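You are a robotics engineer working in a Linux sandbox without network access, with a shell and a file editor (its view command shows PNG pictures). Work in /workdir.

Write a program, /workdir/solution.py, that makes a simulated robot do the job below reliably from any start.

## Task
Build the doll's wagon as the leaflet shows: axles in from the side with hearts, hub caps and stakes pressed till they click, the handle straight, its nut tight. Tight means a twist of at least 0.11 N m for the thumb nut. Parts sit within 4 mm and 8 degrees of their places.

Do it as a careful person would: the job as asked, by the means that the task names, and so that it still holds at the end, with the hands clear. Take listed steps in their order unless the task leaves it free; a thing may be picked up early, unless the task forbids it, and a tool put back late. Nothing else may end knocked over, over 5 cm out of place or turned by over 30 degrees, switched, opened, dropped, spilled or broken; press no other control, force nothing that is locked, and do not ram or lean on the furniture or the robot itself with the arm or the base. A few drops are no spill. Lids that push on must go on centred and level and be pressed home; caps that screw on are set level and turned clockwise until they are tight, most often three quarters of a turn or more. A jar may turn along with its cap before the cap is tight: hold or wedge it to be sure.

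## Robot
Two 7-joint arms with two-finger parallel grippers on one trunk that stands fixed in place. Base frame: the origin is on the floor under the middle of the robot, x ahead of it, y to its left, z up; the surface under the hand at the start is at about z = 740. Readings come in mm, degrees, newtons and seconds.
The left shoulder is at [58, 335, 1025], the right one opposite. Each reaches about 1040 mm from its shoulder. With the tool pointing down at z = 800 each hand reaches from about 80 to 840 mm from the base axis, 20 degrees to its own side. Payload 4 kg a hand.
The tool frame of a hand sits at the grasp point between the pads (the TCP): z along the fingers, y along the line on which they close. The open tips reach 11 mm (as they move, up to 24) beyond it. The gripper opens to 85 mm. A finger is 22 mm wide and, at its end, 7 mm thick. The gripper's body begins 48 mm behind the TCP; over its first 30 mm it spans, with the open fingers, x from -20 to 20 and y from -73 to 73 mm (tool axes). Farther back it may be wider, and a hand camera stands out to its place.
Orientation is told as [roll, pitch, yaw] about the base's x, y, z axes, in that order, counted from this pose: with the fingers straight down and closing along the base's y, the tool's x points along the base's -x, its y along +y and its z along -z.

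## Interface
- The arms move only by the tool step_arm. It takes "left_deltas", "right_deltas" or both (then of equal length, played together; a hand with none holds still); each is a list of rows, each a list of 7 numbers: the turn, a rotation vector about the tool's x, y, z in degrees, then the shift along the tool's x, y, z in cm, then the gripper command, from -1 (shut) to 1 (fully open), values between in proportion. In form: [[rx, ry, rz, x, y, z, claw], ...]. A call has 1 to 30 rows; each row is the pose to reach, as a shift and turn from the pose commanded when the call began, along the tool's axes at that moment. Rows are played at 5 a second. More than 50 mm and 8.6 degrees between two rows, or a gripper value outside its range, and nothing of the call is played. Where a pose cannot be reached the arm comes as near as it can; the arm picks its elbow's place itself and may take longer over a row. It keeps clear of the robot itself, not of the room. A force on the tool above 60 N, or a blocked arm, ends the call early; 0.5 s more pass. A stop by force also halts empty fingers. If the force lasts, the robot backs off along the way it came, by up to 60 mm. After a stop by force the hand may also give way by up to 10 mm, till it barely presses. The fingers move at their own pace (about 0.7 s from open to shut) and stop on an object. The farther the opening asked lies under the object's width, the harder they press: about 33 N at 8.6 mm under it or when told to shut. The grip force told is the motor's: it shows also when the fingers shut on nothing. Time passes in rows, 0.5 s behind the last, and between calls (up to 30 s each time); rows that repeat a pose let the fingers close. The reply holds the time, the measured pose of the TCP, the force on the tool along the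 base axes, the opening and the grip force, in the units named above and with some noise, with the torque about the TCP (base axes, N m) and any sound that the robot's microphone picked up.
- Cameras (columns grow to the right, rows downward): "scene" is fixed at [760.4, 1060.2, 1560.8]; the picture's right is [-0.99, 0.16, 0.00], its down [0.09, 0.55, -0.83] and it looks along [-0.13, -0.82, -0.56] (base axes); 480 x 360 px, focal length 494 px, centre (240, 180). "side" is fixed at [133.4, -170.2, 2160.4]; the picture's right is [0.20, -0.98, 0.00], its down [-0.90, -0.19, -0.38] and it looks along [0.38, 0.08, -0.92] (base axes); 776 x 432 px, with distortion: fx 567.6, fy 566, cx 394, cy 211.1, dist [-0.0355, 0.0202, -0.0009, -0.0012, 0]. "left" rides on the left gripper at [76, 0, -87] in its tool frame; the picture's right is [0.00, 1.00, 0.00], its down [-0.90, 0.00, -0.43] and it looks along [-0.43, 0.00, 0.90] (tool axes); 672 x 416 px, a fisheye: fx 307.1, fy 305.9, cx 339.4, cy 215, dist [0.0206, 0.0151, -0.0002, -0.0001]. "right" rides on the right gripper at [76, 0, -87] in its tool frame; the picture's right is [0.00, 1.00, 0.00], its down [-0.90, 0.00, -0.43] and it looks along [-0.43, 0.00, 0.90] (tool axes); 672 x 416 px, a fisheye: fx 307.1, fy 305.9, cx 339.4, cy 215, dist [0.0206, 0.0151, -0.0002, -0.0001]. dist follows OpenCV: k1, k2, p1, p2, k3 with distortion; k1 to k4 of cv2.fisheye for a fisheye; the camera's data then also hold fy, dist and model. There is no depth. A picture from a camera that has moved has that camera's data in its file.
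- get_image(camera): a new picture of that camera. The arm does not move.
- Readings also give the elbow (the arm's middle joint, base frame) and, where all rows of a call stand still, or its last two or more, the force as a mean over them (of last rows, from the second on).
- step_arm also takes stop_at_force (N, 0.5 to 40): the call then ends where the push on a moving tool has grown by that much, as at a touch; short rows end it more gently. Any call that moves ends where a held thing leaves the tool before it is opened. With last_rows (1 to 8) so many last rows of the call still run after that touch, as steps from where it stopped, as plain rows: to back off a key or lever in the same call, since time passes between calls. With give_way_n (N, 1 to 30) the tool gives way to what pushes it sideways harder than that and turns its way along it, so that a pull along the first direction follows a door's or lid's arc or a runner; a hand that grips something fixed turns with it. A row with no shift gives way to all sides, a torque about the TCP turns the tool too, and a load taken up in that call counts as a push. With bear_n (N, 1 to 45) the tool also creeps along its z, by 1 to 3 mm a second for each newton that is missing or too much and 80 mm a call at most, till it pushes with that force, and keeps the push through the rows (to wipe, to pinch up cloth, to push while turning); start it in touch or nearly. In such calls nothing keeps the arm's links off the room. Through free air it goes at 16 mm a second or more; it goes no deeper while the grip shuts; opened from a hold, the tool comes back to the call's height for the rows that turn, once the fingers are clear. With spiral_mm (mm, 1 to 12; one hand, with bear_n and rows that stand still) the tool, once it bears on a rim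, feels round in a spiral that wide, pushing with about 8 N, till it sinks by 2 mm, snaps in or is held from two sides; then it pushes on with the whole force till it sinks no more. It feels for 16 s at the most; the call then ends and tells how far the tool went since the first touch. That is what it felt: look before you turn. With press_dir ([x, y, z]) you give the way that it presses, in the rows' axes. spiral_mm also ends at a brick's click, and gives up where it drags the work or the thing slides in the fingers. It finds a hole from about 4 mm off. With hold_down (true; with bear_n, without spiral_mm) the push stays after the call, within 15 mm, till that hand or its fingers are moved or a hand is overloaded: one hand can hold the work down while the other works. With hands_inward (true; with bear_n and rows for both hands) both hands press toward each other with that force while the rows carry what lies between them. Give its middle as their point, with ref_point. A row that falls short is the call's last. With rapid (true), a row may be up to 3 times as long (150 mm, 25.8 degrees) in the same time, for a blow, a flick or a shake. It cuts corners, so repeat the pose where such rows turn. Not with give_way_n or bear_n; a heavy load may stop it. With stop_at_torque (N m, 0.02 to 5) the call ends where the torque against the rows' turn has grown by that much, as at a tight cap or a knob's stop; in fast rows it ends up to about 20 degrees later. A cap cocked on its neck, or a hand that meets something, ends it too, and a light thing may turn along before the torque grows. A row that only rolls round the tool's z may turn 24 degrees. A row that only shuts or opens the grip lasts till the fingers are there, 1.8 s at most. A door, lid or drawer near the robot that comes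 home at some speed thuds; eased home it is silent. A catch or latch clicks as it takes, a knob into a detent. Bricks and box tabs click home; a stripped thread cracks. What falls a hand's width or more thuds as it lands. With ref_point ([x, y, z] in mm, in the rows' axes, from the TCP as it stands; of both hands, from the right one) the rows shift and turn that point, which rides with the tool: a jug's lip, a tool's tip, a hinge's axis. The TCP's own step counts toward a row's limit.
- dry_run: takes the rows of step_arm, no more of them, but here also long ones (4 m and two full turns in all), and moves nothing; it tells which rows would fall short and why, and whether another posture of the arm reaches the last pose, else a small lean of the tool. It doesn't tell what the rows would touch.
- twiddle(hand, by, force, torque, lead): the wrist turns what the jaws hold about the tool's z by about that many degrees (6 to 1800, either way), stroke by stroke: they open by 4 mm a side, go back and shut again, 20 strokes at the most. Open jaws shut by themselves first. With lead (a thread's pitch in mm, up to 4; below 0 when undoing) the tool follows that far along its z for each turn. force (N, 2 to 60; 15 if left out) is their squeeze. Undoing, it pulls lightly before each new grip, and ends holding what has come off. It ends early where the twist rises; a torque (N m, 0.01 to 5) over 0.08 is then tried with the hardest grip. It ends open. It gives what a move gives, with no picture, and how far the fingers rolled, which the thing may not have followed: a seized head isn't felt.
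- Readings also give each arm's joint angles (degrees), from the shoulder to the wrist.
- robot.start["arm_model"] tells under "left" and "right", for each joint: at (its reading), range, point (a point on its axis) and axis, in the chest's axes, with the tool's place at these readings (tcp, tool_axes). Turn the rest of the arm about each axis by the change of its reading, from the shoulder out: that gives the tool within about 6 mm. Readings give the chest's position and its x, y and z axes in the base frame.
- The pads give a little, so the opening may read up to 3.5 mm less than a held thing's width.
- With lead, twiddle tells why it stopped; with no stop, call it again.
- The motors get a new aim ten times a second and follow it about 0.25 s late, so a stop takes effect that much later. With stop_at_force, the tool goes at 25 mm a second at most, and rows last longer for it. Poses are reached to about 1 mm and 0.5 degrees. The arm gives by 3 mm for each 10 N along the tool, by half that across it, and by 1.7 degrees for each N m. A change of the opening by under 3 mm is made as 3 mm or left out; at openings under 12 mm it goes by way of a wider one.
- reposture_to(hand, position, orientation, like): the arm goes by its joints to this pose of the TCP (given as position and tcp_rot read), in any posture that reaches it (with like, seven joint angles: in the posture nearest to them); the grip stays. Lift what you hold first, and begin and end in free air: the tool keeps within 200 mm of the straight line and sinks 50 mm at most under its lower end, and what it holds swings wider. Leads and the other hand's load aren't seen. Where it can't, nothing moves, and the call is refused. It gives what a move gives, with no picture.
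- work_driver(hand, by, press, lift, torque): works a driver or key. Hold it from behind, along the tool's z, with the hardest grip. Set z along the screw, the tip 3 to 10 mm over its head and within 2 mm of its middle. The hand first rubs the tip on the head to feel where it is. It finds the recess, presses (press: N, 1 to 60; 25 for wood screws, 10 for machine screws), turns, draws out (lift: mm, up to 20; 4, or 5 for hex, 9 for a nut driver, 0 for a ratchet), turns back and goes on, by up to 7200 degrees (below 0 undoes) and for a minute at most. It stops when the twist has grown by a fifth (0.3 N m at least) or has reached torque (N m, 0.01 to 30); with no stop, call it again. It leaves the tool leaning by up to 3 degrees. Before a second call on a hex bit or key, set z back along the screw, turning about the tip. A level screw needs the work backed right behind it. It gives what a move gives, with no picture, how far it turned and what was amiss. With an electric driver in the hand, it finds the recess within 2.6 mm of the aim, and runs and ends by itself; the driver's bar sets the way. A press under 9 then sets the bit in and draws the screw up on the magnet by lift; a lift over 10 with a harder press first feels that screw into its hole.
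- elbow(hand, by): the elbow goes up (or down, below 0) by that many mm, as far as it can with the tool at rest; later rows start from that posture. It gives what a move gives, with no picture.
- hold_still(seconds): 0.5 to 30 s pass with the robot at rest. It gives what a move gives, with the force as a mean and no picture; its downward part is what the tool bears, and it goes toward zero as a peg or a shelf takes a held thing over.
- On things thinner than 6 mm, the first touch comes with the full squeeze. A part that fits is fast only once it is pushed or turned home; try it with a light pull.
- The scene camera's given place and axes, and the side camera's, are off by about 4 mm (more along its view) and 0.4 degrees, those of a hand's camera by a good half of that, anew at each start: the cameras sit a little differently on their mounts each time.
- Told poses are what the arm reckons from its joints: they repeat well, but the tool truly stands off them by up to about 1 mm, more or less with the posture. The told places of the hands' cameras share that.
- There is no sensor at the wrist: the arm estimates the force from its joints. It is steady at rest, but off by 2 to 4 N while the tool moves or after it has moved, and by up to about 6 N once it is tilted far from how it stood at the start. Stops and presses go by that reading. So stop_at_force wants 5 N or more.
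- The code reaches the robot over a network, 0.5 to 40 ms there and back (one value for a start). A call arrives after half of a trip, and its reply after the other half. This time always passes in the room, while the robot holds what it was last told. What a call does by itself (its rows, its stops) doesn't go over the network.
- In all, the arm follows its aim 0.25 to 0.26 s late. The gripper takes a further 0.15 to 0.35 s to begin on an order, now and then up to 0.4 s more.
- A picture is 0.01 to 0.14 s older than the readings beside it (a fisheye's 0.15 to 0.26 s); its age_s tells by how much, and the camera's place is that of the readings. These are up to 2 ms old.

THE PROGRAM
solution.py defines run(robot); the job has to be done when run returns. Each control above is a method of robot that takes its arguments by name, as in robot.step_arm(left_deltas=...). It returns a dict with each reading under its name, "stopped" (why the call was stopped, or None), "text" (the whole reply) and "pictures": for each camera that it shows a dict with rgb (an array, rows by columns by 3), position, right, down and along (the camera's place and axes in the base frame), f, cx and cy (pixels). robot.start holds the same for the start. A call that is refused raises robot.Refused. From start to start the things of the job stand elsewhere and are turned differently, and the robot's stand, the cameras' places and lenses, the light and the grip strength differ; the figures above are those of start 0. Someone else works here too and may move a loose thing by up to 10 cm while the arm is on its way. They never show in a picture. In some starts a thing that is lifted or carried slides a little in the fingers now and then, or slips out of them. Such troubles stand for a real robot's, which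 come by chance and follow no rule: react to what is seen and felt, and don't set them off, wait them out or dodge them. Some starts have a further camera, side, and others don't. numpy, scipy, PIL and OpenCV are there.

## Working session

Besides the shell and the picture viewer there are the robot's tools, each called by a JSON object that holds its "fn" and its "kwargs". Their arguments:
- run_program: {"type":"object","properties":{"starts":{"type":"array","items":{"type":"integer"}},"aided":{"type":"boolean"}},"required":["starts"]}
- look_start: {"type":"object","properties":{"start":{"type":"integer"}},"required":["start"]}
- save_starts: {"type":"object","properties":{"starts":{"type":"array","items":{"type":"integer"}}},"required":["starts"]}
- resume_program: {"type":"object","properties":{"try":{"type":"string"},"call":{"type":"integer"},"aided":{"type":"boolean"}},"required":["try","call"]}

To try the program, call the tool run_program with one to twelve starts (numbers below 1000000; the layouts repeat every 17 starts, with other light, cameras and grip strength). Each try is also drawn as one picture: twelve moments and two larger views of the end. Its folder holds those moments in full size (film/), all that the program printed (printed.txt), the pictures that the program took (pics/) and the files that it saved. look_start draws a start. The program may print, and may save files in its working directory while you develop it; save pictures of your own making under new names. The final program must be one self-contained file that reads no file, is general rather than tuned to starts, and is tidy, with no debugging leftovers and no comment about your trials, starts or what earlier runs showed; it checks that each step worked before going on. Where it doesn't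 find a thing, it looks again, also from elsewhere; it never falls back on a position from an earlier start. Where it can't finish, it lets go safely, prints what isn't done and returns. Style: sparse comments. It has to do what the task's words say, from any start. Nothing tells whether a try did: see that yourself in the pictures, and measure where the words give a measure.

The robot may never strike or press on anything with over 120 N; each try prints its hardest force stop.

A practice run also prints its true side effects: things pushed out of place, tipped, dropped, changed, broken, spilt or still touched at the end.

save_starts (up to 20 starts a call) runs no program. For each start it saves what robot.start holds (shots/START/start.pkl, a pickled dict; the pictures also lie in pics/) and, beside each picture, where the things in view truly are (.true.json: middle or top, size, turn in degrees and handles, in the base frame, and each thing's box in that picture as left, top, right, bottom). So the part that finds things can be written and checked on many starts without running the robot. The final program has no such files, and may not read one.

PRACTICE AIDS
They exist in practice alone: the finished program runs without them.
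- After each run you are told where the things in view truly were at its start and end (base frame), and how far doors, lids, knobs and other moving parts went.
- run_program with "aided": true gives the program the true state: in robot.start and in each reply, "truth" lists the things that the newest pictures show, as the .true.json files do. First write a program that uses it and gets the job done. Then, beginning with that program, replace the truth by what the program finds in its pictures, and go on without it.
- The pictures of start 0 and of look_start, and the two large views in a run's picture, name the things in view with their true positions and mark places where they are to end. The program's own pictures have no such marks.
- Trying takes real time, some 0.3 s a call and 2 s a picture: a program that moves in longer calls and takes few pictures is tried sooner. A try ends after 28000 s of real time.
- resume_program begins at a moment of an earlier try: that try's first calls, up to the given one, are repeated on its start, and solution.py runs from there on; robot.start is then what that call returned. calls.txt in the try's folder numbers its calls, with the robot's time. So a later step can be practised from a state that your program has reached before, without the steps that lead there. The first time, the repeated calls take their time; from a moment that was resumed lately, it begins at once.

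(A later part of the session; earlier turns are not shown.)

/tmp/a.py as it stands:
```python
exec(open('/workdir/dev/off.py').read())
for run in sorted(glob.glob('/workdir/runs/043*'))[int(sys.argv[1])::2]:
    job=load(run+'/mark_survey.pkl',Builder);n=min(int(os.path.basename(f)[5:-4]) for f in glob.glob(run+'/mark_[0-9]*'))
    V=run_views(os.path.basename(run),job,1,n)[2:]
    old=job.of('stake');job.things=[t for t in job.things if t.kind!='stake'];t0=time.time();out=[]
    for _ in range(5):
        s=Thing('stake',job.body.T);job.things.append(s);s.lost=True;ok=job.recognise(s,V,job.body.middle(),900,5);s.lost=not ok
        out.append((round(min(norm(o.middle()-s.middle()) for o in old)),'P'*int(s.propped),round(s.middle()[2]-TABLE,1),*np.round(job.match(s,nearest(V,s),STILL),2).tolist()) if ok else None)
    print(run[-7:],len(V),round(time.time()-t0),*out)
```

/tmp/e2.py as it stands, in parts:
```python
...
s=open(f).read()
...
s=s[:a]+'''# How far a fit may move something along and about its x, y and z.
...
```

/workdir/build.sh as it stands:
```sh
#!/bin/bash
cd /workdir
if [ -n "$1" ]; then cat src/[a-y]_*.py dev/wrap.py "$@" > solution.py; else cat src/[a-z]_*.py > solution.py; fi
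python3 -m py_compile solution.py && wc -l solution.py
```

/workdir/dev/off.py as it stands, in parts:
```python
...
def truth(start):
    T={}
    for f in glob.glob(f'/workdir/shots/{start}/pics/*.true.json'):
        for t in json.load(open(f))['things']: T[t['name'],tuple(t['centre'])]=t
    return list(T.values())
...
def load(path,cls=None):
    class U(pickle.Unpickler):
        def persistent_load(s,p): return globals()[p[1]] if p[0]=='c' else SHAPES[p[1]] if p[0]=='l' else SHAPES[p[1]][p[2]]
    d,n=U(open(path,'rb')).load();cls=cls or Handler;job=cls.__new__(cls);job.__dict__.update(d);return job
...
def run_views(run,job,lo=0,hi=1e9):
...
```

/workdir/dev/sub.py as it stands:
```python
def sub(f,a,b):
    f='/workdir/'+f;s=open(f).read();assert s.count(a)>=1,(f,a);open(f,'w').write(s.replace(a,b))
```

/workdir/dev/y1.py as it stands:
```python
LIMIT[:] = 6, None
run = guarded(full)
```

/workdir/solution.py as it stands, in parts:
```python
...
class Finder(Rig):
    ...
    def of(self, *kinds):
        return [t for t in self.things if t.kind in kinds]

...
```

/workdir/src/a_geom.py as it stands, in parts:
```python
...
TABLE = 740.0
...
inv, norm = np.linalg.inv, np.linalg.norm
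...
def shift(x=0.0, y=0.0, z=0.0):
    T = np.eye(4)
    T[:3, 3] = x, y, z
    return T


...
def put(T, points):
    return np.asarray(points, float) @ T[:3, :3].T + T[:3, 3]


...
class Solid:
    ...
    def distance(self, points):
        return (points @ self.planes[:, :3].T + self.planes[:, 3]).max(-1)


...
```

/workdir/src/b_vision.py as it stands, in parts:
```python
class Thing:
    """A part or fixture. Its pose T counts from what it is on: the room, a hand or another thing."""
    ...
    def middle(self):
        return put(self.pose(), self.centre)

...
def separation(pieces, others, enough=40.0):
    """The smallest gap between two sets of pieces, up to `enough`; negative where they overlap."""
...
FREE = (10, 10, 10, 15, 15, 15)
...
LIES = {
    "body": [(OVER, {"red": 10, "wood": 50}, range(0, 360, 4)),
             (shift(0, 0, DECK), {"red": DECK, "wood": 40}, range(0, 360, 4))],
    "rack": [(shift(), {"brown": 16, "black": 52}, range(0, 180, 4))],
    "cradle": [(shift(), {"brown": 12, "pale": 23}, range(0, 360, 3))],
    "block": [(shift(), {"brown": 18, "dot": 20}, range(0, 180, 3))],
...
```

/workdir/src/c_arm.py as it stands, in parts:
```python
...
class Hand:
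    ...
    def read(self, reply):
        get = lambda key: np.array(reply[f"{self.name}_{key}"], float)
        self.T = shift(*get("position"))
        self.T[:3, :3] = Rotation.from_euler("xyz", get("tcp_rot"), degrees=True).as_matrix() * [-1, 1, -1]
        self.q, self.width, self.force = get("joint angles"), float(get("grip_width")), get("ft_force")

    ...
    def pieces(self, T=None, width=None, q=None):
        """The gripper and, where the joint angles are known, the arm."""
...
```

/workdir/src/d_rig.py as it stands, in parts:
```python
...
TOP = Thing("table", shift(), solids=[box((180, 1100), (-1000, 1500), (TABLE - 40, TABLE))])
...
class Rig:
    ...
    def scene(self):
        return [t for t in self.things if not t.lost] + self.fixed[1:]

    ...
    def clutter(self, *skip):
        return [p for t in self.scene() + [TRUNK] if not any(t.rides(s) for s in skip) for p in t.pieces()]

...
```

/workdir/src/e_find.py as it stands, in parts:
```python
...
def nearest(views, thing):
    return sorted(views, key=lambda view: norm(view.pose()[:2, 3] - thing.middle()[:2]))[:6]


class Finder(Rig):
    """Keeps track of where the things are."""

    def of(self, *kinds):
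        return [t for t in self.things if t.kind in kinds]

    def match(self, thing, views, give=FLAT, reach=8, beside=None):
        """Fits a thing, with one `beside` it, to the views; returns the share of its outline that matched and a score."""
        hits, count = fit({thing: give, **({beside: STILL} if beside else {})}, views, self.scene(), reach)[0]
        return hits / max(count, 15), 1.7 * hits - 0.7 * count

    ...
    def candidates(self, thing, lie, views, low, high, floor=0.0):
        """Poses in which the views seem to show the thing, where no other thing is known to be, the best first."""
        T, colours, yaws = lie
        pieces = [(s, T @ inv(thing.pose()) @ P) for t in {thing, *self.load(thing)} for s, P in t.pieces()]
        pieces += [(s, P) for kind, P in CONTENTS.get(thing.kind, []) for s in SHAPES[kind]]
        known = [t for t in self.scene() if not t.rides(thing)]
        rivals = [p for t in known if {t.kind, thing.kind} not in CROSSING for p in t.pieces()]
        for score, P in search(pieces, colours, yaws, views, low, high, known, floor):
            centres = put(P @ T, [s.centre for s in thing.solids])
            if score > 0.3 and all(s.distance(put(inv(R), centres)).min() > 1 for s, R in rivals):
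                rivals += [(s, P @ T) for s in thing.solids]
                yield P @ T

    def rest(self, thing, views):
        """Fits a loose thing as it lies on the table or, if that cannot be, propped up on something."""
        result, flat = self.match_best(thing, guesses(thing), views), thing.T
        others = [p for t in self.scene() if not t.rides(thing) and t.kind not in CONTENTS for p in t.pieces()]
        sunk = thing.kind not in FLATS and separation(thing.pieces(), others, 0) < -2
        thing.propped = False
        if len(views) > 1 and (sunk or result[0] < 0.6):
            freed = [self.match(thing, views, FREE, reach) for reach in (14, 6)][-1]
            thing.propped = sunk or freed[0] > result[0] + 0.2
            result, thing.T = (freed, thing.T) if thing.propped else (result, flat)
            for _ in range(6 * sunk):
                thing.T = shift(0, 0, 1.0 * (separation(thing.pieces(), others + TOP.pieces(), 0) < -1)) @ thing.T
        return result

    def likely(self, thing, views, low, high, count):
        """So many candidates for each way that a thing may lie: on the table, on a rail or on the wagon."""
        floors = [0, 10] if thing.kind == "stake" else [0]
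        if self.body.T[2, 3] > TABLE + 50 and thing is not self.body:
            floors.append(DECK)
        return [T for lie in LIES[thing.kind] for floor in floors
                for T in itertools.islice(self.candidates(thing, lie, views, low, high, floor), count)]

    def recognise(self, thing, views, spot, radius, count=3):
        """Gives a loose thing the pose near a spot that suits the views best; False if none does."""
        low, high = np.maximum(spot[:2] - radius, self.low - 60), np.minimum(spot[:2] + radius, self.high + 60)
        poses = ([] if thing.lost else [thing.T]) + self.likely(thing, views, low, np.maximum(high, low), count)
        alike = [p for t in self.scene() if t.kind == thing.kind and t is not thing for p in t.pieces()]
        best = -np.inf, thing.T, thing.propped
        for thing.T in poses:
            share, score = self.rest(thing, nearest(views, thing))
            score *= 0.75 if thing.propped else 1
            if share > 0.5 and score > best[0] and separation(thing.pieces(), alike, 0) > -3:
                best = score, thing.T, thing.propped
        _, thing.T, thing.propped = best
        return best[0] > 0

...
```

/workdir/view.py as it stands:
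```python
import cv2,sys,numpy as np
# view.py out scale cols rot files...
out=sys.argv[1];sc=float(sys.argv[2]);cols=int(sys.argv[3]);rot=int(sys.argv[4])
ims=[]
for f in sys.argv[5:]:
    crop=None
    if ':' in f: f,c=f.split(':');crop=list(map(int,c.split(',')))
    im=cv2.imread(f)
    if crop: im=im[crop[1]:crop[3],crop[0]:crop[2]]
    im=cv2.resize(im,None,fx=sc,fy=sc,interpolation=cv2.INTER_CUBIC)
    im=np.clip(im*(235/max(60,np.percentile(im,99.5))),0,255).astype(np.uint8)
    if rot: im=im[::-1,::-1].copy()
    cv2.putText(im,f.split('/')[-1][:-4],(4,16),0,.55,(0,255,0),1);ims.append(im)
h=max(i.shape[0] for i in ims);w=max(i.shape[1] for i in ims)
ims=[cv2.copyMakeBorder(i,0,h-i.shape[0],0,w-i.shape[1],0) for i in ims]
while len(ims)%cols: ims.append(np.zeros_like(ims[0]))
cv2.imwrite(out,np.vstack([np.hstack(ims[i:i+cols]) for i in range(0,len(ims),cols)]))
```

```bash
cd /workdir && cat > /tmp/e.py <<'EOF'
exec(open('dev/sub.py').read())
sub('src/e_find.py','''        alike = [p for t in self.scene() if t.kind == thing.kind and t is not thing for p in t.pieces()]
        best = -np.inf, thing.T, thing.propped
        for thing.T in poses:
            share, score = self.rest(thing, nearest(views, thing))
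            score *= 0.75 if thing.propped else 1
            if share > 0.5 and score > best[0] and separation(thing.pieces(), alike, 0) > -3:
                best = score, thing.T, thing.propped
''','''        best = -np.inf, thing.T, thing.propped
        for thing.T in poses:
            share, score = self.rest(thing, nearest(views, thing))
            score *= 0.85 if thing.propped else 1
            if share > 0.5 and score > best[0] and self.possible(thing):
                best = score, thing.T, thing.propped
''')
sub('src/e_find.py','''class Finder(Rig):''','''def apart(thing, T, rivals):
    centres = put(T, [s.centre for s in thing.solids])
    return all(s.distance(put(inv(R), centres)).min() > 1 for s, R in rivals)


def lies_plainly(thing):
    return any(abs(put(T, thing.centre)[2] + TABLE - thing.middle()[2]) < 2 and abs(abs(T[2, 2]) - abs(thing.T[2, 2])) < 0.12
               for T, *_ in LIES[thing.kind])


class Finder(Rig):''')
sub('src/e_find.py','''            centres = put(P @ T, [s.centre for s in thing.solids])
            if score > 0.3 and all(s.distance(put(inv(R), centres)).min() > 1 for s, R in rivals):
''','''            if score > 0.3 and apart(thing, P @ T, rivals):
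''')
sub('src/e_find.py','''        thing.propped = False
        if len(views) > 1 and (sunk or result[0] < 0.6):
            freed = [self.match(thing, views, FREE, reach) for reach in (14, 6)][-1]
            thing.propped = sunk or freed[0] > result[0] + 0.2
            result, thing.T = (freed, thing.T) if thing.propped else (result, flat)
            for _ in range(6 * sunk):
                thing.T = shift(0, 0, 1.0 * (separation(thing.pieces(), others + TOP.pieces(), 0) < -1)) @ thing.T
        return result
''','''        odd = sunk or not lies_plainly(thing)
        if len(views) > 1 and (odd or result[0] < 0.6):
            freed = [self.match(thing, views, FREE, reach) for reach in (14, 6)][-1]
            result, thing.T = (freed, thing.T) if odd or freed[0] > result[0] + 0.2 else (result, flat)
            for _ in range(6 * sunk):
                thing.T = shift(0, 0, 1.0 * (separation(thing.pieces(), others + TOP.pieces(), 0) < -1)) @ thing.T
        thing.propped = not lies_plainly(thing)
        return result

    def possible(self, thing):
        """Whether a loose thing can lie so: not afloat, not in the table and not in another of its kind."""
        own = [p for t in self.load(thing) for p in t.pieces()]
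        alike = [p for t in self.scene() if t.kind == thing.kind and t is not thing for p in t.pieces()]
        return apart(thing, thing.T, alike) and (not thing.propped or separation(own, TOP.pieces(), 0) > -3
                                                 and separation(own, self.clutter(thing), 4) < 4)
''')
EOF
python3 /tmp/e.py; (python3 /tmp/a.py 0 & python3 /tmp/a.py 1; wait) 2>&1 | sed 's/np.float64//g'
```

```text
_start1 14 20 (1, '', (7.5), 0.88, 196.3) (1, '', (7.5), 0.86, 115.3) (1, '', (8.6), 0.9, 86.0) (0, 'P', (14.4), 0.96, 61.9) None
_start2 14 21 (0, '', (7.5), 0.9, 92.3) (1, '', (8.0), 0.95, 87.5) (127, 'P', (16.5), 0.77, 64.5) (3, '', (7.5), 0.69, 38.8) None
_start4 14 20 (2, '', (9.2), 0.85, 134.4) (1, 'P', (12.0), 0.89, 155.0) (0, '', (7.5), 0.91, 90.0) (1, '', (7.5), 0.78, 53.7) None
_start7 13 19 (0, '', (7.5), 0.84, 167.1) (1, '', (7.5), 0.83, 137.9) (1, 'P', (13.6), 0.88, 107.8) (0, '', (7.5), 0.83, 72.1) None
start13 14 21 (1, '', (7.5), 0.85, 184.8) (1, '', (7.9), 0.9, 84.0) (0, '', (7.5), 0.76, 78.6) (0, '', (7.5), 0.8, 37.3) None
_start3 14 22 (2, '', (6.6), 0.84, 146.9) (3, '', (9.4), 0.74, 77.5) (1, '', (7.5), 0.64, 79.3) (3, '', (7.5), 0.65, 47.0) (107, '', (5.5), 0.63, 14.2)
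_start6 13 21 (0, '', (7.5), 0.92, 99.7) (3, '', (7.5), 0.75, 77.9) (2, '', (7.5), 0.7, 70.6) (176, 'P', (17.6), 0.5, 3.3) None
_start8 14 20 (1, '', (7.5), 0.86, 121.9) (1, '', (7.5), 0.83, 74.1) (0, '', (7.5), 0.82, 41.3) None None
```

```bash
cd /workdir && cat > /tmp/b.py <<'EOF'
exec(open('/workdir/dev/off.py').read())
run=glob.glob('/workdir/runs/043_start'+sys.argv[1])[0]
job=load(run+'/mark_survey.pkl',Builder);n=min(int(os.path.basename(f)[5:-4]) for f in glob.glob(run+'/mark_[0-9]*'))
V=run_views(os.path.basename(run),job,1,n)[2:]
old=job.of('stake');job.things=[t for t in job.things if t.kind!='stake']
print([(o.middle(),o.propped,o.T[:3,2]) for o in old])
for _ in range(3):
    s=Thing('stake',job.body.T);job.things.append(s);s.lost=True;ok=job.recognise(s,V,job.body.middle(),900,5);s.lost=not ok;print(s.middle())
s=Thing('stake',job.body.T);job.things.append(s);s.lost=True
for T in job.likely(s,V,job.low-60,job.high+60,5):
    s.T=T;m=s.middle();r=job.rest(s,nearest(V,s));own=s.pieces()
    print(m,s.middle(),s.T[:3,2],np.round(r,2),s.propped,job.possible(s),round(separation(own,TOP.pieces(),9),1),round(separation(own,job.clutter(s),9),1))
print([(t['centre'],t['tilt']) for t in truth(int(sys.argv[1])) if 'stake' in t['name']])
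EOF
python3 /tmp/b.py 6 > /tmp/6.txt & python3 /tmp/b.py 8; wait; cat /tmp/6.txt
```

```text
[(array([ 697.77, -220.96,  747.46]), False, array([-0.04, -0.99,  0.14])), (array([ 729.18, -297.76,  747.46]), False, array([-0.99, -0.02,  0.14])), (array([482.58,  92.97, 747.46]), False, array([0.92, 0.36, 0.14])), (array([ 579.47, -282.75,  747.46]), False, array([-0.98,  0.14,  0.14]))]
[ 697.57 -220.41  747.46]
[ 728.95 -296.97  747.46]
[ 579.11 -282.63  747.46]
[486.03  91.52 747.46] [481.05  92.18 740.45] [0.92 0.37 0.12] [  0.8 114.5] True False -7.6 9
[658.02 217.54 747.46] [657.75 215.18 755.83] [0.06 0.96 0.29] [ 0.36 -8.6 ] True True 4.8 -4.0
[658.   259.54 757.46] [658.99 261.38 750.27] [0.14 0.98 0.15] [ 0.37 -5.8 ] True True 2.2 -2.9
[ 694.   -218.52  757.46] [ 697.2  -220.2   747.45] [-0.06 -0.99  0.12] [0.8 9.9] False False -0.6 -0.5
[492.02 249.48 757.46] [492.75 248.95 739.79] [ 0.39 -0.88  0.27] [0.5 6.9] True False -10.8 -7.9
[ 724.02 -356.52  757.46] [ 723.   -353.33  761.61] [ 0.33 -0.93 -0.16] [  0.28 -21.6 ] True True 9 -3.2
[704.   235.48 757.46] [720.36 240.5  759.96] [ 0.05 -1.   -0.01] [ 0.36 -5.3 ] True True 9 -3.8
[([483.0, 94.0, 748.0], 98), ([698.0, -221.0, 748.0], 98)]
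[(array([ 551.32, -401.8 ,  747.46]), False, array([-0.44,  0.89,  0.14])), (array([595.75,   4.16, 747.46]), False, array([-0.1 , -0.98,  0.14])), (array([719.94, -14.79, 747.46]), False, array([-0.64,  0.75,  0.14])), (array([607.61,  88.52, 747.46]), False, array([0.76, 0.64, 0.14]))]
[ 551.33 -401.72  747.46]
[609.92  87.4  747.46]
[718.49 -14.   747.46]
[596.     3.27 747.46] [594.3    2.61 757.21] [-0.12 -0.98  0.18] [ 0.77 85.6 ] True False 8.5 9
[572.03 341.3  747.46] [577.87 342.82 747.46] [0.99 0.03 0.14] [  0.28 -22.8 ] False True -0.5 5.9
[619.99 355.27 747.46] [616.74 359.64 758.05] [-0.18 -0.98 -0.  ] [0.46 4.6 ] True True 9 -2.3
[688.01 243.33 757.46] [689.75 243.64 753.37] [0.48 0.88 0.03] [0.49 6.5 ] True True 5.0 -1.0
[594.     1.27 757.46] [594.23   2.58 757.29] [-0.12 -0.98  0.18] [ 0.77 86.9 ] True False 8.5 9
[572.03 337.3  757.46] [580.95 344.47 744.79] [ 0.97 -0.01  0.23] [  0.32 -15.6 ] True False -5.0 4.7
[741.99 201.27 757.46] [741.17 203.33 757.58] [-0.55 -0.82  0.16] [0.55 5.  ] True True 9 -2.3
[619.99 351.27 757.46] [616.55 357.22 760.27] [-0.16 -0.99  0.01] [0.45 4.5 ] True True 9 -2.2
[([595.0, 5.0, 748.0], 98), ([551.0, -402.0, 748.0], 98)]
```

```bash
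cd /workdir && sed -i 's/^    V=run_views(os.path.basename(run),job,1,n)\[2:\]$/    M=[h.mount for h in job.hands];V=run_views(os.path.basename(run),job,1,n)[2:]\n    for h,m in zip(job.hands,M): h.mount=m/' /tmp/a.py && (python3 /tmp/a.py 0 & python3 /tmp/a.py 1; wait) 2>&1 | sed 's/np.float64//g'
```

```text
_start1 14 19 (0, '', (7.5), 0.89, 201.1) (0, '', (7.5), 0.86, 115.3) (1, '', (8.6), 0.9, 86.0) (0, 'P', (14.4), 0.96, 61.9) None
_start2 14 19 (0, '', (7.5), 0.9, 92.3) (1, '', (8.0), 0.95, 87.5) (127, 'P', (16.5), 0.77, 64.5) (0, '', (7.5), 0.69, 39.8) (37, 'P', (11.3), 0.5, 7.5)
_start4 14 20 (1, '', (7.8), 0.88, 145.3) (0, 'P', (12.5), 0.92, 161.8) (0, '', (7.5), 0.92, 91.7) (0, '', (7.5), 0.91, 71.4) None
_start7 13 18 (0, '', (7.5), 0.91, 191.3) (0, '', (7.5), 0.89, 156.3) (0, 'P', (12.0), 0.92, 117.3) (0, '', (7.5), 0.93, 89.1) None
start13 14 19 (0, '', (7.5), 0.91, 208.6) (0, '', (7.5), 0.88, 102.8) (1, '', (7.9), 0.9, 84.0) (0, '', (7.5), 0.9, 43.5) None
_start3 14 19 (0, '', (7.5), 0.91, 202.6) (1, '', (6.3), 0.93, 118.7) (0, '', (7.5), 0.75, 115.3) (0, '', (7.5), 0.88, 88.9) None
_start6 13 20 (0, '', (7.6), 0.92, 119.3) (0, '', (7.5), 0.9, 117.5) (0, '', (7.5), 0.92, 99.7) (1, '', (7.5), 0.8, 87.8) None
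_start8 14 19 (0, '', (7.1), 0.92, 138.6) (1, '', (6.7), 0.87, 134.9) (0, '', (7.5), 0.86, 79.2) (0, '', (7.5), 0.82, 41.3) None
```

```bash
cd /workdir && cat > /tmp/e.py <<'EOF'
exec(open('dev/sub.py').read())
sub('src/e_find.py','''            result, thing.T = (freed, thing.T) if odd or freed[0] > result[0] + 0.2 else (result, flat)
''','''            better = freed[0] > result[0] + 0.2 and self.possible(thing)
            result, thing.T = (freed, thing.T) if odd or better else (result, flat)
''')
sub('src/e_find.py','''(not thing.propped or separation(own, TOP.pieces(), 0) > -3
                                                 and separation(own, self.clutter(thing), 4) < 4)''','''(lies_plainly(thing) or separation(own, TOP.pieces(), 0) > -3
                                                 and separation(own, self.clutter(thing), 4) < 4)''')
EOF
python3 /tmp/e.py; (W=200 ./mk 0 4 ) 2>&1 | tail -20; ./build.sh dev/y1.py
```

```text
{'axles': (490, -110, 0), 'wheels': (490, -150, 180), 'upright': (480, -160, 80)}
front axle: HANDS 3 ['fit_axle1695', 'push_home1713'] left [552. -17. 800.] [35. 53.  0. 69. -0. 58. 55.] [ 552. -141.  801.]
rear axle: HANDS 3 ['fit_axle1695', 'push_home1713'] left [428. -17. 800.] [43. 43.  0. 93. -0. 45. 47.] [ 428. -141.  801.]
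0 left 0 relays 6 sim 1779 cpu 48
{'axles': (490, -150, 0), 'wheels': (490, -150, 180), 'upright': (480, -160, 80)}
front axle: HANDS 3 ['fit_axle1695', 'push_home1713'] left [552. -57. 800.] [38. 56.  0. 62.  0. 62. 52.] [ 552. -181.  801.]
rear axle: HANDS 3 ['fit_axle1695', 'push_home1713'] left [428. -57. 800.] [46. 46.  0. 86.  0. 48. 44.] [ 428. -181.  801.]
4 left 0 relays 6 sim 1814 cpu 37
2147 solution.py
```

{"fn": "run_program", "kwargs": {"starts": [0,1,2,3,4,5,6,7,8,9,10,11], "aided": true}}

```text
start 0: the simulator could not run this start; take another

start 1: the simulator could not run this start; take another

start 2: the program ran to its end; ended at 1699 s after 817 calls; force stops 0; side effects: none; picture: runs/044_start2/film.png
truly, at the start (base frame, mm): doll wagon body middle [644.0, 26.0, 768.0], turned 86.0 degrees; wagon axle middle [674.0, 298.0, 761.0], turned -180.0 degrees; wagon wheel middle [562.0, 301.0, 774.0], turned -90.0 degrees; wagon wheel middle [562.0, 221.0, 774.0], turned -90.0 degrees; wagon axle middle [718.0, 298.0, 761.0], turned -180.0 degrees; wagon wheel middle [618.0, 301.0, 774.0], turned -90.0 degrees; wagon wheel middle [618.0, 221.0, 774.0], turned -90.0 degrees; long side rail middle [583.0, -295.0, 745.0], turned -1.0 degrees; short end rail middle [749.0, -216.0, 745.0], turned -95.0 degrees; long side rail middle [534.0, -416.0, 745.0], turned 56.0 degrees; short end rail middle [743.0, -356.0, 745.0], turned -113.0 degrees; wagon handle middle [500.0, -13.0, 744.0], turned -111.0 degrees; hub cap middle [763.0, 109.0, 746.0], turned -143.0 degrees; hub cap middle [610.0, -199.0, 746.0], turned 157.0 degrees; corner stake middle [760.0, 328.0, 748.0], turned 153.0 degrees; corner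 stake middle [542.0, -177.0, 748.0], turned -93.0 degrees
truly, at the end (base frame, mm): doll wagon body middle [526.0, -151.0, 768.0], turned 0.0 degrees; wagon axle middle [553.0, -151.0, 783.0], turned -180.0 degrees; wagon wheel middle [562.0, 299.0, 774.0], turned -89.0 degrees; wagon wheel middle [553.0, -89.0, 782.0], turned 180.0 degrees; wagon axle middle [353.0, 107.0, 746.0], turned -51.0 degrees; wagon wheel middle [618.0, 301.0, 774.0], turned -89.0 degrees; wagon wheel middle [626.0, 221.0, 774.0], turned -88.0 degrees; long side rail middle [583.0, -295.0, 745.0], turned -1.0 degrees; short end rail middle [749.0, -216.0, 745.0], turned -95.0 degrees; long side rail middle [534.0, -416.0, 745.0], turned 56.0 degrees; short end rail middle [743.0, -356.0, 745.0], turned -113.0 degrees; wagon handle middle [500.0, -13.0, 744.0], turned -111.0 degrees; hub cap middle [763.0, 109.0, 746.0], turned -143.0 degrees; hub cap middle [610.0, -199.0, 746.0], turned 157.0 degrees; corner stake middle [760.0, 328.0, 748.0], turned 153.0 degrees; corner stake middle [451.0, -336.0, 748.0], turned -92.0 degrees
rear axle: the wheel is not on the axle
rear axle: the wheel is nowhere to be seen
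rear axle: the wheel is nowhere to be seen
rear axle: the wheel is nowhere to be seen
rear axle: the wheel is nowhere to be seen
rear axle: the wheel is nowhere to be seen
rear axle: the wheel is nowhere to be seen
halt troubles 1698

start 3: the simulator could not run this start; take another

start 4: the program ran to its end; ended at 2700 s after 1146 calls; force stops 0; side effects: none; picture: runs/044_start4/film.png
truly, at the start (base frame, mm): doll wagon body middle [598.0, -77.0, 768.0], turned 90.0 degrees; wagon axle middle [729.0, 286.0, 761.0], turned 166.0 degrees; wagon wheel middle [466.0, 310.0, 774.0], turned -66.0 degrees; wagon wheel middle [499.0, 237.0, 774.0], turned -66.0 degrees; wagon axle middle [772.0, 275.0, 761.0], turned 166.0 degrees; wagon wheel middle [517.0, 333.0, 774.0], turned -66.0 degrees; wagon wheel middle [550.0, 260.0, 774.0], turned -66.0 degrees; long side rail middle [578.0, -317.0, 745.0], turned 9.0 degrees; short end rail middle [797.0, -365.0, 745.0], turned -82.0 degrees; long side rail middle [591.0, -526.0, 745.0], turned 29.0 degrees; short end rail middle [738.0, -322.0, 745.0], turned -97.0 degrees; wagon handle middle [439.0, -148.0, 744.0], turned 125.0 degrees; hub cap middle [588.0, 122.0, 746.0], turned -61.0 degrees; hub cap middle [436.0, 75.0, 746.0], turned -166.0 degrees; corner stake middle [752.0, 130.0, 748.0], turned 15.0 degrees; corner stake middle [467.0, -144.0, 752.0], turned -4.0 degrees
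truly, at the end (base frame, mm): doll wagon body middle [491.0, -114.0, 782.0], turned 79.0 degrees; wagon axle middle [473.0, -210.0, 767.0], turned 79.0 degrees; wagon wheel middle [410.0, -198.0, 768.0], turned 79.0 degrees; wagon wheel middle [534.0, -222.0, 768.0], turned 79.0 degrees; wagon axle middle [497.0, -89.0, 767.0], turned 78.0 degrees; wagon wheel middle [433.0, -76.0, 768.0], turned 78.0 degrees; wagon wheel middle [558.0, -102.0, 768.0], turned 78.0 degrees; long side rail middle [444.0, -140.0, 827.0], turned 78.0 degrees; short end rail middle [502.0, -64.0, 837.0], turned -12.0 degrees; long side rail middle [526.0, -157.0, 827.0], turned 79.0 degrees; short end rail middle [467.0, -233.0, 837.0], turned -11.0 degrees; wagon handle middle [520.0, 31.0, 784.0], turned 79.0 degrees; hub cap middle [395.0, -195.0, 767.0], turned -101.0 degrees; hub cap middle [419.0, -73.0, 767.0], turned 78.0 degrees; corner stake middle [542.0, -72.0, 826.0], turned 109.0 degrees; corner stake middle [508.0, -243.0, 826.0], turned 93.0 degrees
front axle: the body is not where it was
rear left stake: the stake is not where it was
front left stake: stopped on the way: stopped in row 16 (right hand): the arm was blocked (upper arm on something outside); the commanded pose is now the measured one
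left: [] 2676

start 5: the simulator could not run this start; take another

start 6: the simulator could not run this start; take another

start 7: the program ran to its end; ended at 806 s after 348 calls; force stops 0; side effects: none; picture: runs/044_start7/film.png
truly, at the start (base frame, mm): doll wagon body middle [615.0, -187.0, 768.0], turned 84.0 degrees; wagon axle middle [617.0, 181.0, 761.0], turned 151.0 degrees; wagon wheel middle [440.0, 129.0, 774.0], turned -116.0 degrees; wagon wheel middle [404.0, 57.0, 774.0], turned -116.0 degrees; wagon axle middle [655.0, 159.0, 761.0], turned 151.0 degrees; wagon wheel middle [490.0, 104.0, 774.0], turned -116.0 degrees; wagon wheel middle [455.0, 32.0, 774.0], turned -116.0 degrees; long side rail middle [608.0, -408.0, 745.0], turned -9.0 degrees; short end rail middle [745.0, -374.0, 745.0], turned -95.0 degrees; long side rail middle [662.0, -603.0, 745.0], turned 105.0 degrees; short end rail middle [855.0, -483.0, 745.0], turned 36.0 degrees; wagon handle middle [406.0, -195.0, 744.0], turned -73.0 degrees; hub cap middle [517.0, -113.0, 746.0], turned -39.0 degrees; hub cap middle [737.0, 255.0, 746.0], turned 3.0 degrees; corner stake middle [702.0, -2.0, 748.0], turned -15.0 degrees; corner stake middle [497.0, -259.0, 748.0], turned -80.0 degrees
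truly, at the end (base frame, mm): doll wagon body middle [506.0, -250.0, 768.0], turned 0.0 degrees; wagon axle middle [416.0, 232.0, 767.0], turned -130.0 degrees; wagon wheel middle [416.0, 232.0, 767.0], turned 102.0 degrees; wagon wheel middle [404.0, 57.0, 774.0], turned -116.0 degrees; wagon axle middle [570.0, -42.0, 746.0], turned -139.0 degrees; wagon wheel middle [490.0, 104.0, 774.0], turned -116.0 degrees; wagon wheel middle [455.0, 32.0, 774.0], turned -116.0 degrees; long side rail middle [608.0, -408.0, 745.0], turned -9.0 degrees; short end rail middle [745.0, -374.0, 745.0], turned -95.0 degrees; long side rail middle [662.0, -603.0, 745.0], turned 105.0 degrees; short end rail middle [855.0, -483.0, 745.0], turned 36.0 degrees; wagon handle middle [310.0, -28.0, 744.0], turned 90.0 degrees; hub cap middle [517.0, -113.0, 746.0], turned -39.0 degrees; hub cap middle [737.0, 255.0, 746.0], turned 3.0 degrees; corner stake middle [702.0, -2.0, 748.0], turned -15.0 degrees; corner stake middle [530.0, -466.0, 748.0], turned 124.0 degrees
front axle: something slipped from the right hand
front axle: the fingers missed the body
front axle: the wheel is not on the axle
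front axle: the axle cannot be taken
front axle: the axle cannot be taken
front axle: the axle cannot be taken
front axle: the axle cannot be taken
halt troubles 806

start 8: the simulator could not run this start; take another

start 9: the program did not end by itself; ended at 117 s after 58 calls; force stops 0; side effects: none; picture: runs/044_start9/film.png
truly, at the start (base frame, mm): doll wagon body middle [587.0, -76.0, 768.0], turned 89.0 degrees; wagon axle middle [673.0, 170.0, 761.0], turned -176.0 degrees; wagon wheel middle [549.0, 201.0, 774.0], turned -95.0 degrees; wagon wheel middle [542.0, 122.0, 774.0], turned -95.0 degrees; wagon axle middle [717.0, 174.0, 761.0], turned -176.0 degrees; wagon wheel middle [605.0, 197.0, 774.0], turned -95.0 degrees; wagon wheel middle [598.0, 117.0, 774.0], turned -95.0 degrees; long side rail middle [566.0, -486.0, 745.0], turned 3.0 degrees; short end rail middle [751.0, -363.0, 745.0], turned -87.0 degrees; long side rail middle [595.0, -442.0, 745.0], turned 0.0 degrees; short end rail middle [873.0, -391.0, 745.0], turned 86.0 degrees; wagon handle middle [677.0, -310.0, 744.0], turned -81.0 degrees; hub cap middle [420.0, 129.0, 746.0], turned -39.0 degrees; hub cap middle [862.0, 179.0, 746.0], turned -38.0 degrees; corner stake middle [690.0, -165.0, 748.0], turned 90.0 degrees; corner stake middle [908.0, -387.0, 748.0], turned 80.0 degrees
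truly, at the end (base frame, mm): doll wagon body middle [587.0, -76.0, 768.0], turned 89.0 degrees; wagon axle middle [673.0, 170.0, 761.0], turned -176.0 degrees; wagon wheel middle [549.0, 201.0, 774.0], turned -95.0 degrees; wagon wheel middle [542.0, 122.0, 774.0], turned -95.0 degrees; wagon axle middle [717.0, 174.0, 761.0], turned -176.0 degrees; wagon wheel middle [605.0, 197.0, 774.0], turned -95.0 degrees; wagon wheel middle [598.0, 117.0, 774.0], turned -95.0 degrees; long side rail middle [566.0, -486.0, 745.0], turned 3.0 degrees; short end rail middle [751.0, -363.0, 745.0], turned -87.0 degrees; long side rail middle [595.0, -442.0, 745.0], turned 0.0 degrees; short end rail middle [873.0, -391.0, 745.0], turned 86.0 degrees; wagon handle middle [677.0, -310.0, 744.0], turned -81.0 degrees; hub cap middle [420.0, 129.0, 746.0], turned -39.0 degrees; hub cap middle [862.0, 179.0, 746.0], turned -38.0 degrees; corner stake middle [690.0, -165.0, 748.0], turned 90.0 degrees; corner stake middle [908.0, -387.0, 748.0], turned 80.0 degrees

start 10: the program ran to its end; ended at 2575 s after 1076 calls; force stops 0; side effects: none; picture: runs/044_start10/film.png
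truly, at the start (base frame, mm): doll wagon body middle [616.0, -53.0, 768.0], turned 91.0 degrees; wagon axle middle [656.0, 201.0, 761.0], turned 165.0 degrees; wagon wheel middle [526.0, 277.0, 774.0], turned -89.0 degrees; wagon wheel middle [528.0, 197.0, 774.0], turned -89.0 degrees; wagon axle middle [698.0, 190.0, 761.0], turned 165.0 degrees; wagon wheel middle [582.0, 278.0, 774.0], turned -89.0 degrees; wagon wheel middle [584.0, 198.0, 774.0], turned -89.0 degrees; long side rail middle [567.0, -395.0, 745.0], turned 1.0 degrees; short end rail middle [839.0, -437.0, 745.0], turned -21.0 degrees; long side rail middle [442.0, -483.0, 745.0], turned 9.0 degrees; short end rail middle [647.0, -525.0, 745.0], turned -124.0 degrees; wagon handle middle [456.0, -235.0, 744.0], turned -154.0 degrees; hub cap middle [807.0, 164.0, 746.0], turned 170.0 degrees; hub cap middle [443.0, 203.0, 746.0], turned -60.0 degrees; corner stake middle [549.0, -340.0, 748.0], turned -141.0 degrees; corner stake middle [462.0, -8.0, 748.0], turned -136.0 degrees
truly, at the end (base frame, mm): doll wagon body middle [489.0, -116.0, 782.0], turned 79.0 degrees; wagon axle middle [495.0, -91.0, 767.0], turned 79.0 degrees; wagon wheel middle [556.0, -103.0, 768.0], turned 79.0 degrees; wagon wheel middle [409.0, -201.0, 768.0], turned -101.0 degrees; wagon axle middle [473.0, -213.0, 767.0], turned 79.0 degrees; wagon wheel middle [534.0, -224.0, 768.0], turned -101.0 degrees; wagon wheel middle [431.0, -79.0, 768.0], turned -101.0 degrees; long side rail middle [522.0, -159.0, 827.0], turned 79.0 degrees; short end rail middle [499.0, -66.0, 837.0], turned 169.0 degrees; long side rail middle [442.0, -142.0, 827.0], turned 79.0 degrees; short end rail middle [465.0, -236.0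, 837.0], turned -11.0 degrees; wagon handle middle [517.0, 28.0, 784.0], turned 79.0 degrees; hub cap middle [418.0, -76.0, 767.0], turned 79.0 degrees; hub cap middle [395.0, -198.0, 767.0], turned -101.0 degrees; corner stake middle [540.0, -74.0, 826.0], turned -40.0 degrees; corner stake middle [506.0, -245.0, 826.0], turned 167.0 degrees
turning the wagon over: the body is not where it was
left: [] 2549

start 11: the simulator could not run this start; take another
```

```bash
cd /workdir; ls -d runs/044*; free -m; nproc; df -h . | tail -1; tail -5 runs/044_start9/log.txt | cut -c1-200; cat runs/044_start9/printed.txt | tail -5; for s in 0 1 3; do ls runs/044_start$s 2>/dev/null | head; done; cat /sys/fs/cgroup/memory.max /sys/fs/cgroup/memory.peak /sys/fs/cgroup/memory.events 2>/dev/null
```

```text
runs/044_start0
runs/044_start1
runs/044_start10
runs/044_start11
runs/044_start2
runs/044_start3
runs/044_start4
runs/044_start5
runs/044_start6
runs/044_start7
runs/044_start8
runs/044_start9
               total        used        free      shared  buff/cache   available
Mem:            3984         373        3383          13         457        3611
Swap:              0           0           0
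2
/dev/vda        252G  4.3G   77G   6% /
[58 117s] fit#2 recognise long rail ok  moved [ 0.1 -1.8 -0. ] at [ 594.1 -442.8  745. ] true-[1 1 0] yaw0.0 tilt0
[58 117s] fit#3 recognise short rail ok  moved [ 0.  -2.2 -0. ] at [ 750.3 -364.2  745. ] true-[1 1 0] yaw-179.5 tilt0
[58 117s] fit#4 recognise short rail ok  moved [ 0.2 -2.9 -0. ] at [ 871.7 -392.9  745. ] true-[1 2 0] yaw0.4 tilt0
[58 117s] fit#5 recognise handle ok  moved [-0.2 -1.4  0. ] at [ 676.2 -311.4  744.5] true-[1 1 0] yaw-0.0 tilt0
[58 117s] fit#6 recognise stake ok  moved [104.1 -54.2 -16.5] at [ 689.8 -165.9  747.5] true-[0 1 1] tilt98
fits
log.txt
pics
printed.txt
solution.py
views.pkl
fits
log.txt
pics
printed.txt
solution.py
views.pkl
fits
log.txt
mark_survey.pkl
pics
printed.txt
solution.py
views.pkl
```

```bash
cd /workdir && cat tb; ./tb 044_start2 12 | cut -c1-220 | head -70
```

```text
#!/bin/bash
# tb run [before] : context of troubles
./lg $1 'fit#|TROUBLE|> |FORCE|STEP' ${W:-160} | grep -B${2:-3} -A${3:-0} TROUBLE | sed -e "s/\['.*'\([a-z_]*:[0-9]*\)', '\([a-z_]*:[0-9]*\)'\]/\1 \2/" | head -${H:-24}
[155 354s] > insert left axle [552.5 34.8 814.4]
[168 387s] > push_home left 
[183 421s] fit#21 see_body body on - q=0.91 ok moved [ 0.1 -0.7 0. ] [-0. 0. 0.3] true-[0 1 0] yaw-0.1 tilt180
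[183 421s] fit#22 sits axle on body q=0.81 ok moved [-0. -0.5 0.3] [ 0.7 0. -0.6] true-[ 1 1 -1] tilt90
[183 421s] fit#23 sits wheel on body q=1.00 ok moved [1.1 0.3 1.8] [-0.6 -0.1 0.5] true-[0 1 1] tilt90
[183 421s] STEP rear axle
[186 424s] fit#24 see_body body on - q=0.91 ok moved [-0.1 -0.1 0. ] [-0. 0. -0.] true-[0 1 0] yaw-0.1 tilt180
[186 424s] > take left axle [717.8 298. 761. ] slant 75 at [ 16.5 0. -90.1] open 20 pen 0.2
[191 437s] fit#25 reach axle on - q=0.82 ok moved [-1.3 -0.1 -0. ] [-0. -0. 0.3] true-[2 0 0] tilt90
[207 472s] fit#26 <genexpr> wheel on - q=0.80 ok moved [-0.2 12.3 0. ] [-0.6 -0.2 -3.4] true-[0 1 0] tilt90
[207 472s] fit#27 in_hand axle 2 SLID q=0.56/0.59 gain 8 snug [ 0.1 0.2 -0.3] slid [-5. 0.2 -4.1] 4.5 was true-[-1 0 -1] now true-[ 5 -1 2] tilt98
[210 481s] step_ l 17 [533.7 213.6 806.2] w 5.6 F [-3.5 0.4 0.3] {'stop_at_force': 5}  stopped in row 7 (left hand): FORCE
[223 508s] TROUBLE the wheel is not on the axle build:1967 fit_axle:1674
--
[320 706s] fit#41 doubt wheel q=0.92 ok moved [0. 0.2 0. ] [-0. 0. 0.] true-[0 1 0] tilt90
[320 706s] fit#42 doubt cradle q=0.46 ok moved [-0.2 0.1 -0. ] [-0. 0. -0.] 
[320 706s] fit#43 recognise wheel FAIL moved [0. 0. 0.] at [627. 220.7 774. ] true-[-1 0 0] tilt107
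[326 720s] fit#44 doubt rack q=0.28 FAIL moved [-0. -0.1 0. ] [-0. -0. 0.] 
[326 720s] fit#45 recognise rack FAIL moved [0. 0. 0.] at [590.9 259.1 748. ] 
[326 720s] fit#46 doubt wheel q=0.93 ok moved [ 0. -0.2 -0. ] [0. 0. 0.] true-[ 0 -1 0] tilt90
[326 720s] fit#47 doubt wheel q=0.80 ok moved [0. 0.4 0. ] [0. 0. 0.] true-[0 1 0] tilt90
[326 720s] fit#48 doubt cradle q=0.35 FAIL moved [-0.2 -0.1 -0. ] [-0. 0. -0.] 
[326 720s] fit#49 recognise cradle FAIL moved [0. 0. 0.] at [695. 303.9 751.5] 
[326 720s] fit#50 doubt stake q=0.78 ok moved [-0.2 0.2 -0. ] [ 0. 0. -0.] true-[ 0 -1 1] tilt98
```

```bash
cd /workdir && dmesg 2>/dev/null | tail -3 | cut -c1-200; python3 view.py v/a.png 0.6 2 0 runs/044_start2/fits/027_0.jpg runs/044_start2/fits/027_1.jpg; grep -h 'in_hand' runs/04[34]*/log.txt | grep -v '^  ' | awk '{print $5,$7,$8,$10}' | sort | awk '{k=$1" "$2; n[k]++} END{for(k in n) print k,n[k]}'; grep -H 'in_hand.*SLID' runs/044*/log.txt | cut -c10-220
```

```text
stake snug 7
stake q=0.70 1
cap q=0.86 1
axle snug 9
nut q=0.94 1
cap q=0.87 1
cap q=0.78 1
axle SLID 5
stake q=0.90 2
cap q=0.89 1
axle q=0.90 3
axle q=0.81 1
axle q=0.72 1
stake q=0.92 1
stake q=0.74 1
long 2 8
axle q=0.91 2
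axle q=0.82 1
axle q=0.73 1
wheel q=1.00 6
stake SLID 1
cap snug 4
axle q=0.92 1
axle q=0.83 2
axle q=0.74 1
axle q=0.65 1
stake q=0.94 1
handle snug 1
axle q=0.84 3
axle q=0.75 1
stake q=0.95 3
stake q=0.68 1
handle q=0.81 1
cap q=0.80 1
wheel q=0.99 4
stake q=0.87 2
cap q=0.63 1
axle q=0.95 1
axle q=0.86 1
axle q=0.77 1
stake q=0.88 1
short 2 8
nut snug 2
cap q=0.82 1
axle q=0.87 1
axle q=0.78 2
axle q=0.69 1
stake q=0.89 1
cap q=0.92 1
axle q=0.88 1
handle q=0.94 1
handle SLID 1
axle q=0.89 2
wheel snug 4
cap q=0.94 1
cap q=0.85 1
start10/log.txt:[893 1956s] fit#114 in_hand short rail 2 SLID q=0.87/0.91 gain 23 snug [ 0.5  0.1 -0.3] slid [ 0.6  0.1 -0.1] -0.3 was true-[0 0 0] yaw179.7 now true-[0 0 0] yaw179.7 tilt0
start2/log.txt:[207 472s] fit#27 in_hand axle 2 SLID q=0.56/0.59 gain 8 snug [ 0.1  0.2 -0.3] slid [-5.   0.2 -4.1] 4.5 was true-[-1  0 -1] now true-[ 5 -1  2] tilt98
start4/log.txt:[165 354s] fit#22 in_hand axle 2 SLID q=0.88/0.93 gain 12 snug [0.1 0.5 0.2] slid [0.1 0.3 0.2] 0.0 was true-[1 1 0] now true-[1 0 0] tilt98
start4/log.txt:[239 520s] fit#32 in_hand axle 2 SLID q=0.67/0.76 gain 18 snug [-0.   0.2 -0.1] slid [-4.7  0.2  3. ] -0.1 was true-[1 1 0] now true-[-3 -2  3] tilt98
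start4/log.txt:[593 1317s] fit#72 in_hand stake 2 SLID q=0.83/0.89 gain 10 snug [0.  0.  0.6] slid [-0.6  0.1  1.6] -2.6 was true-[ -92  183 -116] now true-[ -92  183 -116] tilt98
start4/log.txt:[985 2137s] fit#126 in_hand handle 2 SLID q=0.80/0.85 gain 20 snug [-0.4  0.1 -0.6] slid [-0.1  0.1 -0.6] 0.7 was true-[1 0 1] yaw-0.3 now true-[ 1 -1  1] yaw-0.2 tilt0
start7/log.txt:[178 410s] fit#24 in_hand axle 2 SLID q=0.79/0.86 gain 10 snug [-0.2  0.   0.6] slid [-0.   0.3  2.5] -0.1 was true-[0 0 0] now true-[1 0 2] tilt90
start7/log.txt:[260 575s] fit#39 in_hand axle 2 SLID q=0.83/0.89 gain 15 snug [ 0.2  0.3 -0.1] slid [-0.1  0.1  0.3] 1.0 was true-[ 0 -1  0] now true-[ 1 -1  1] tilt98
```

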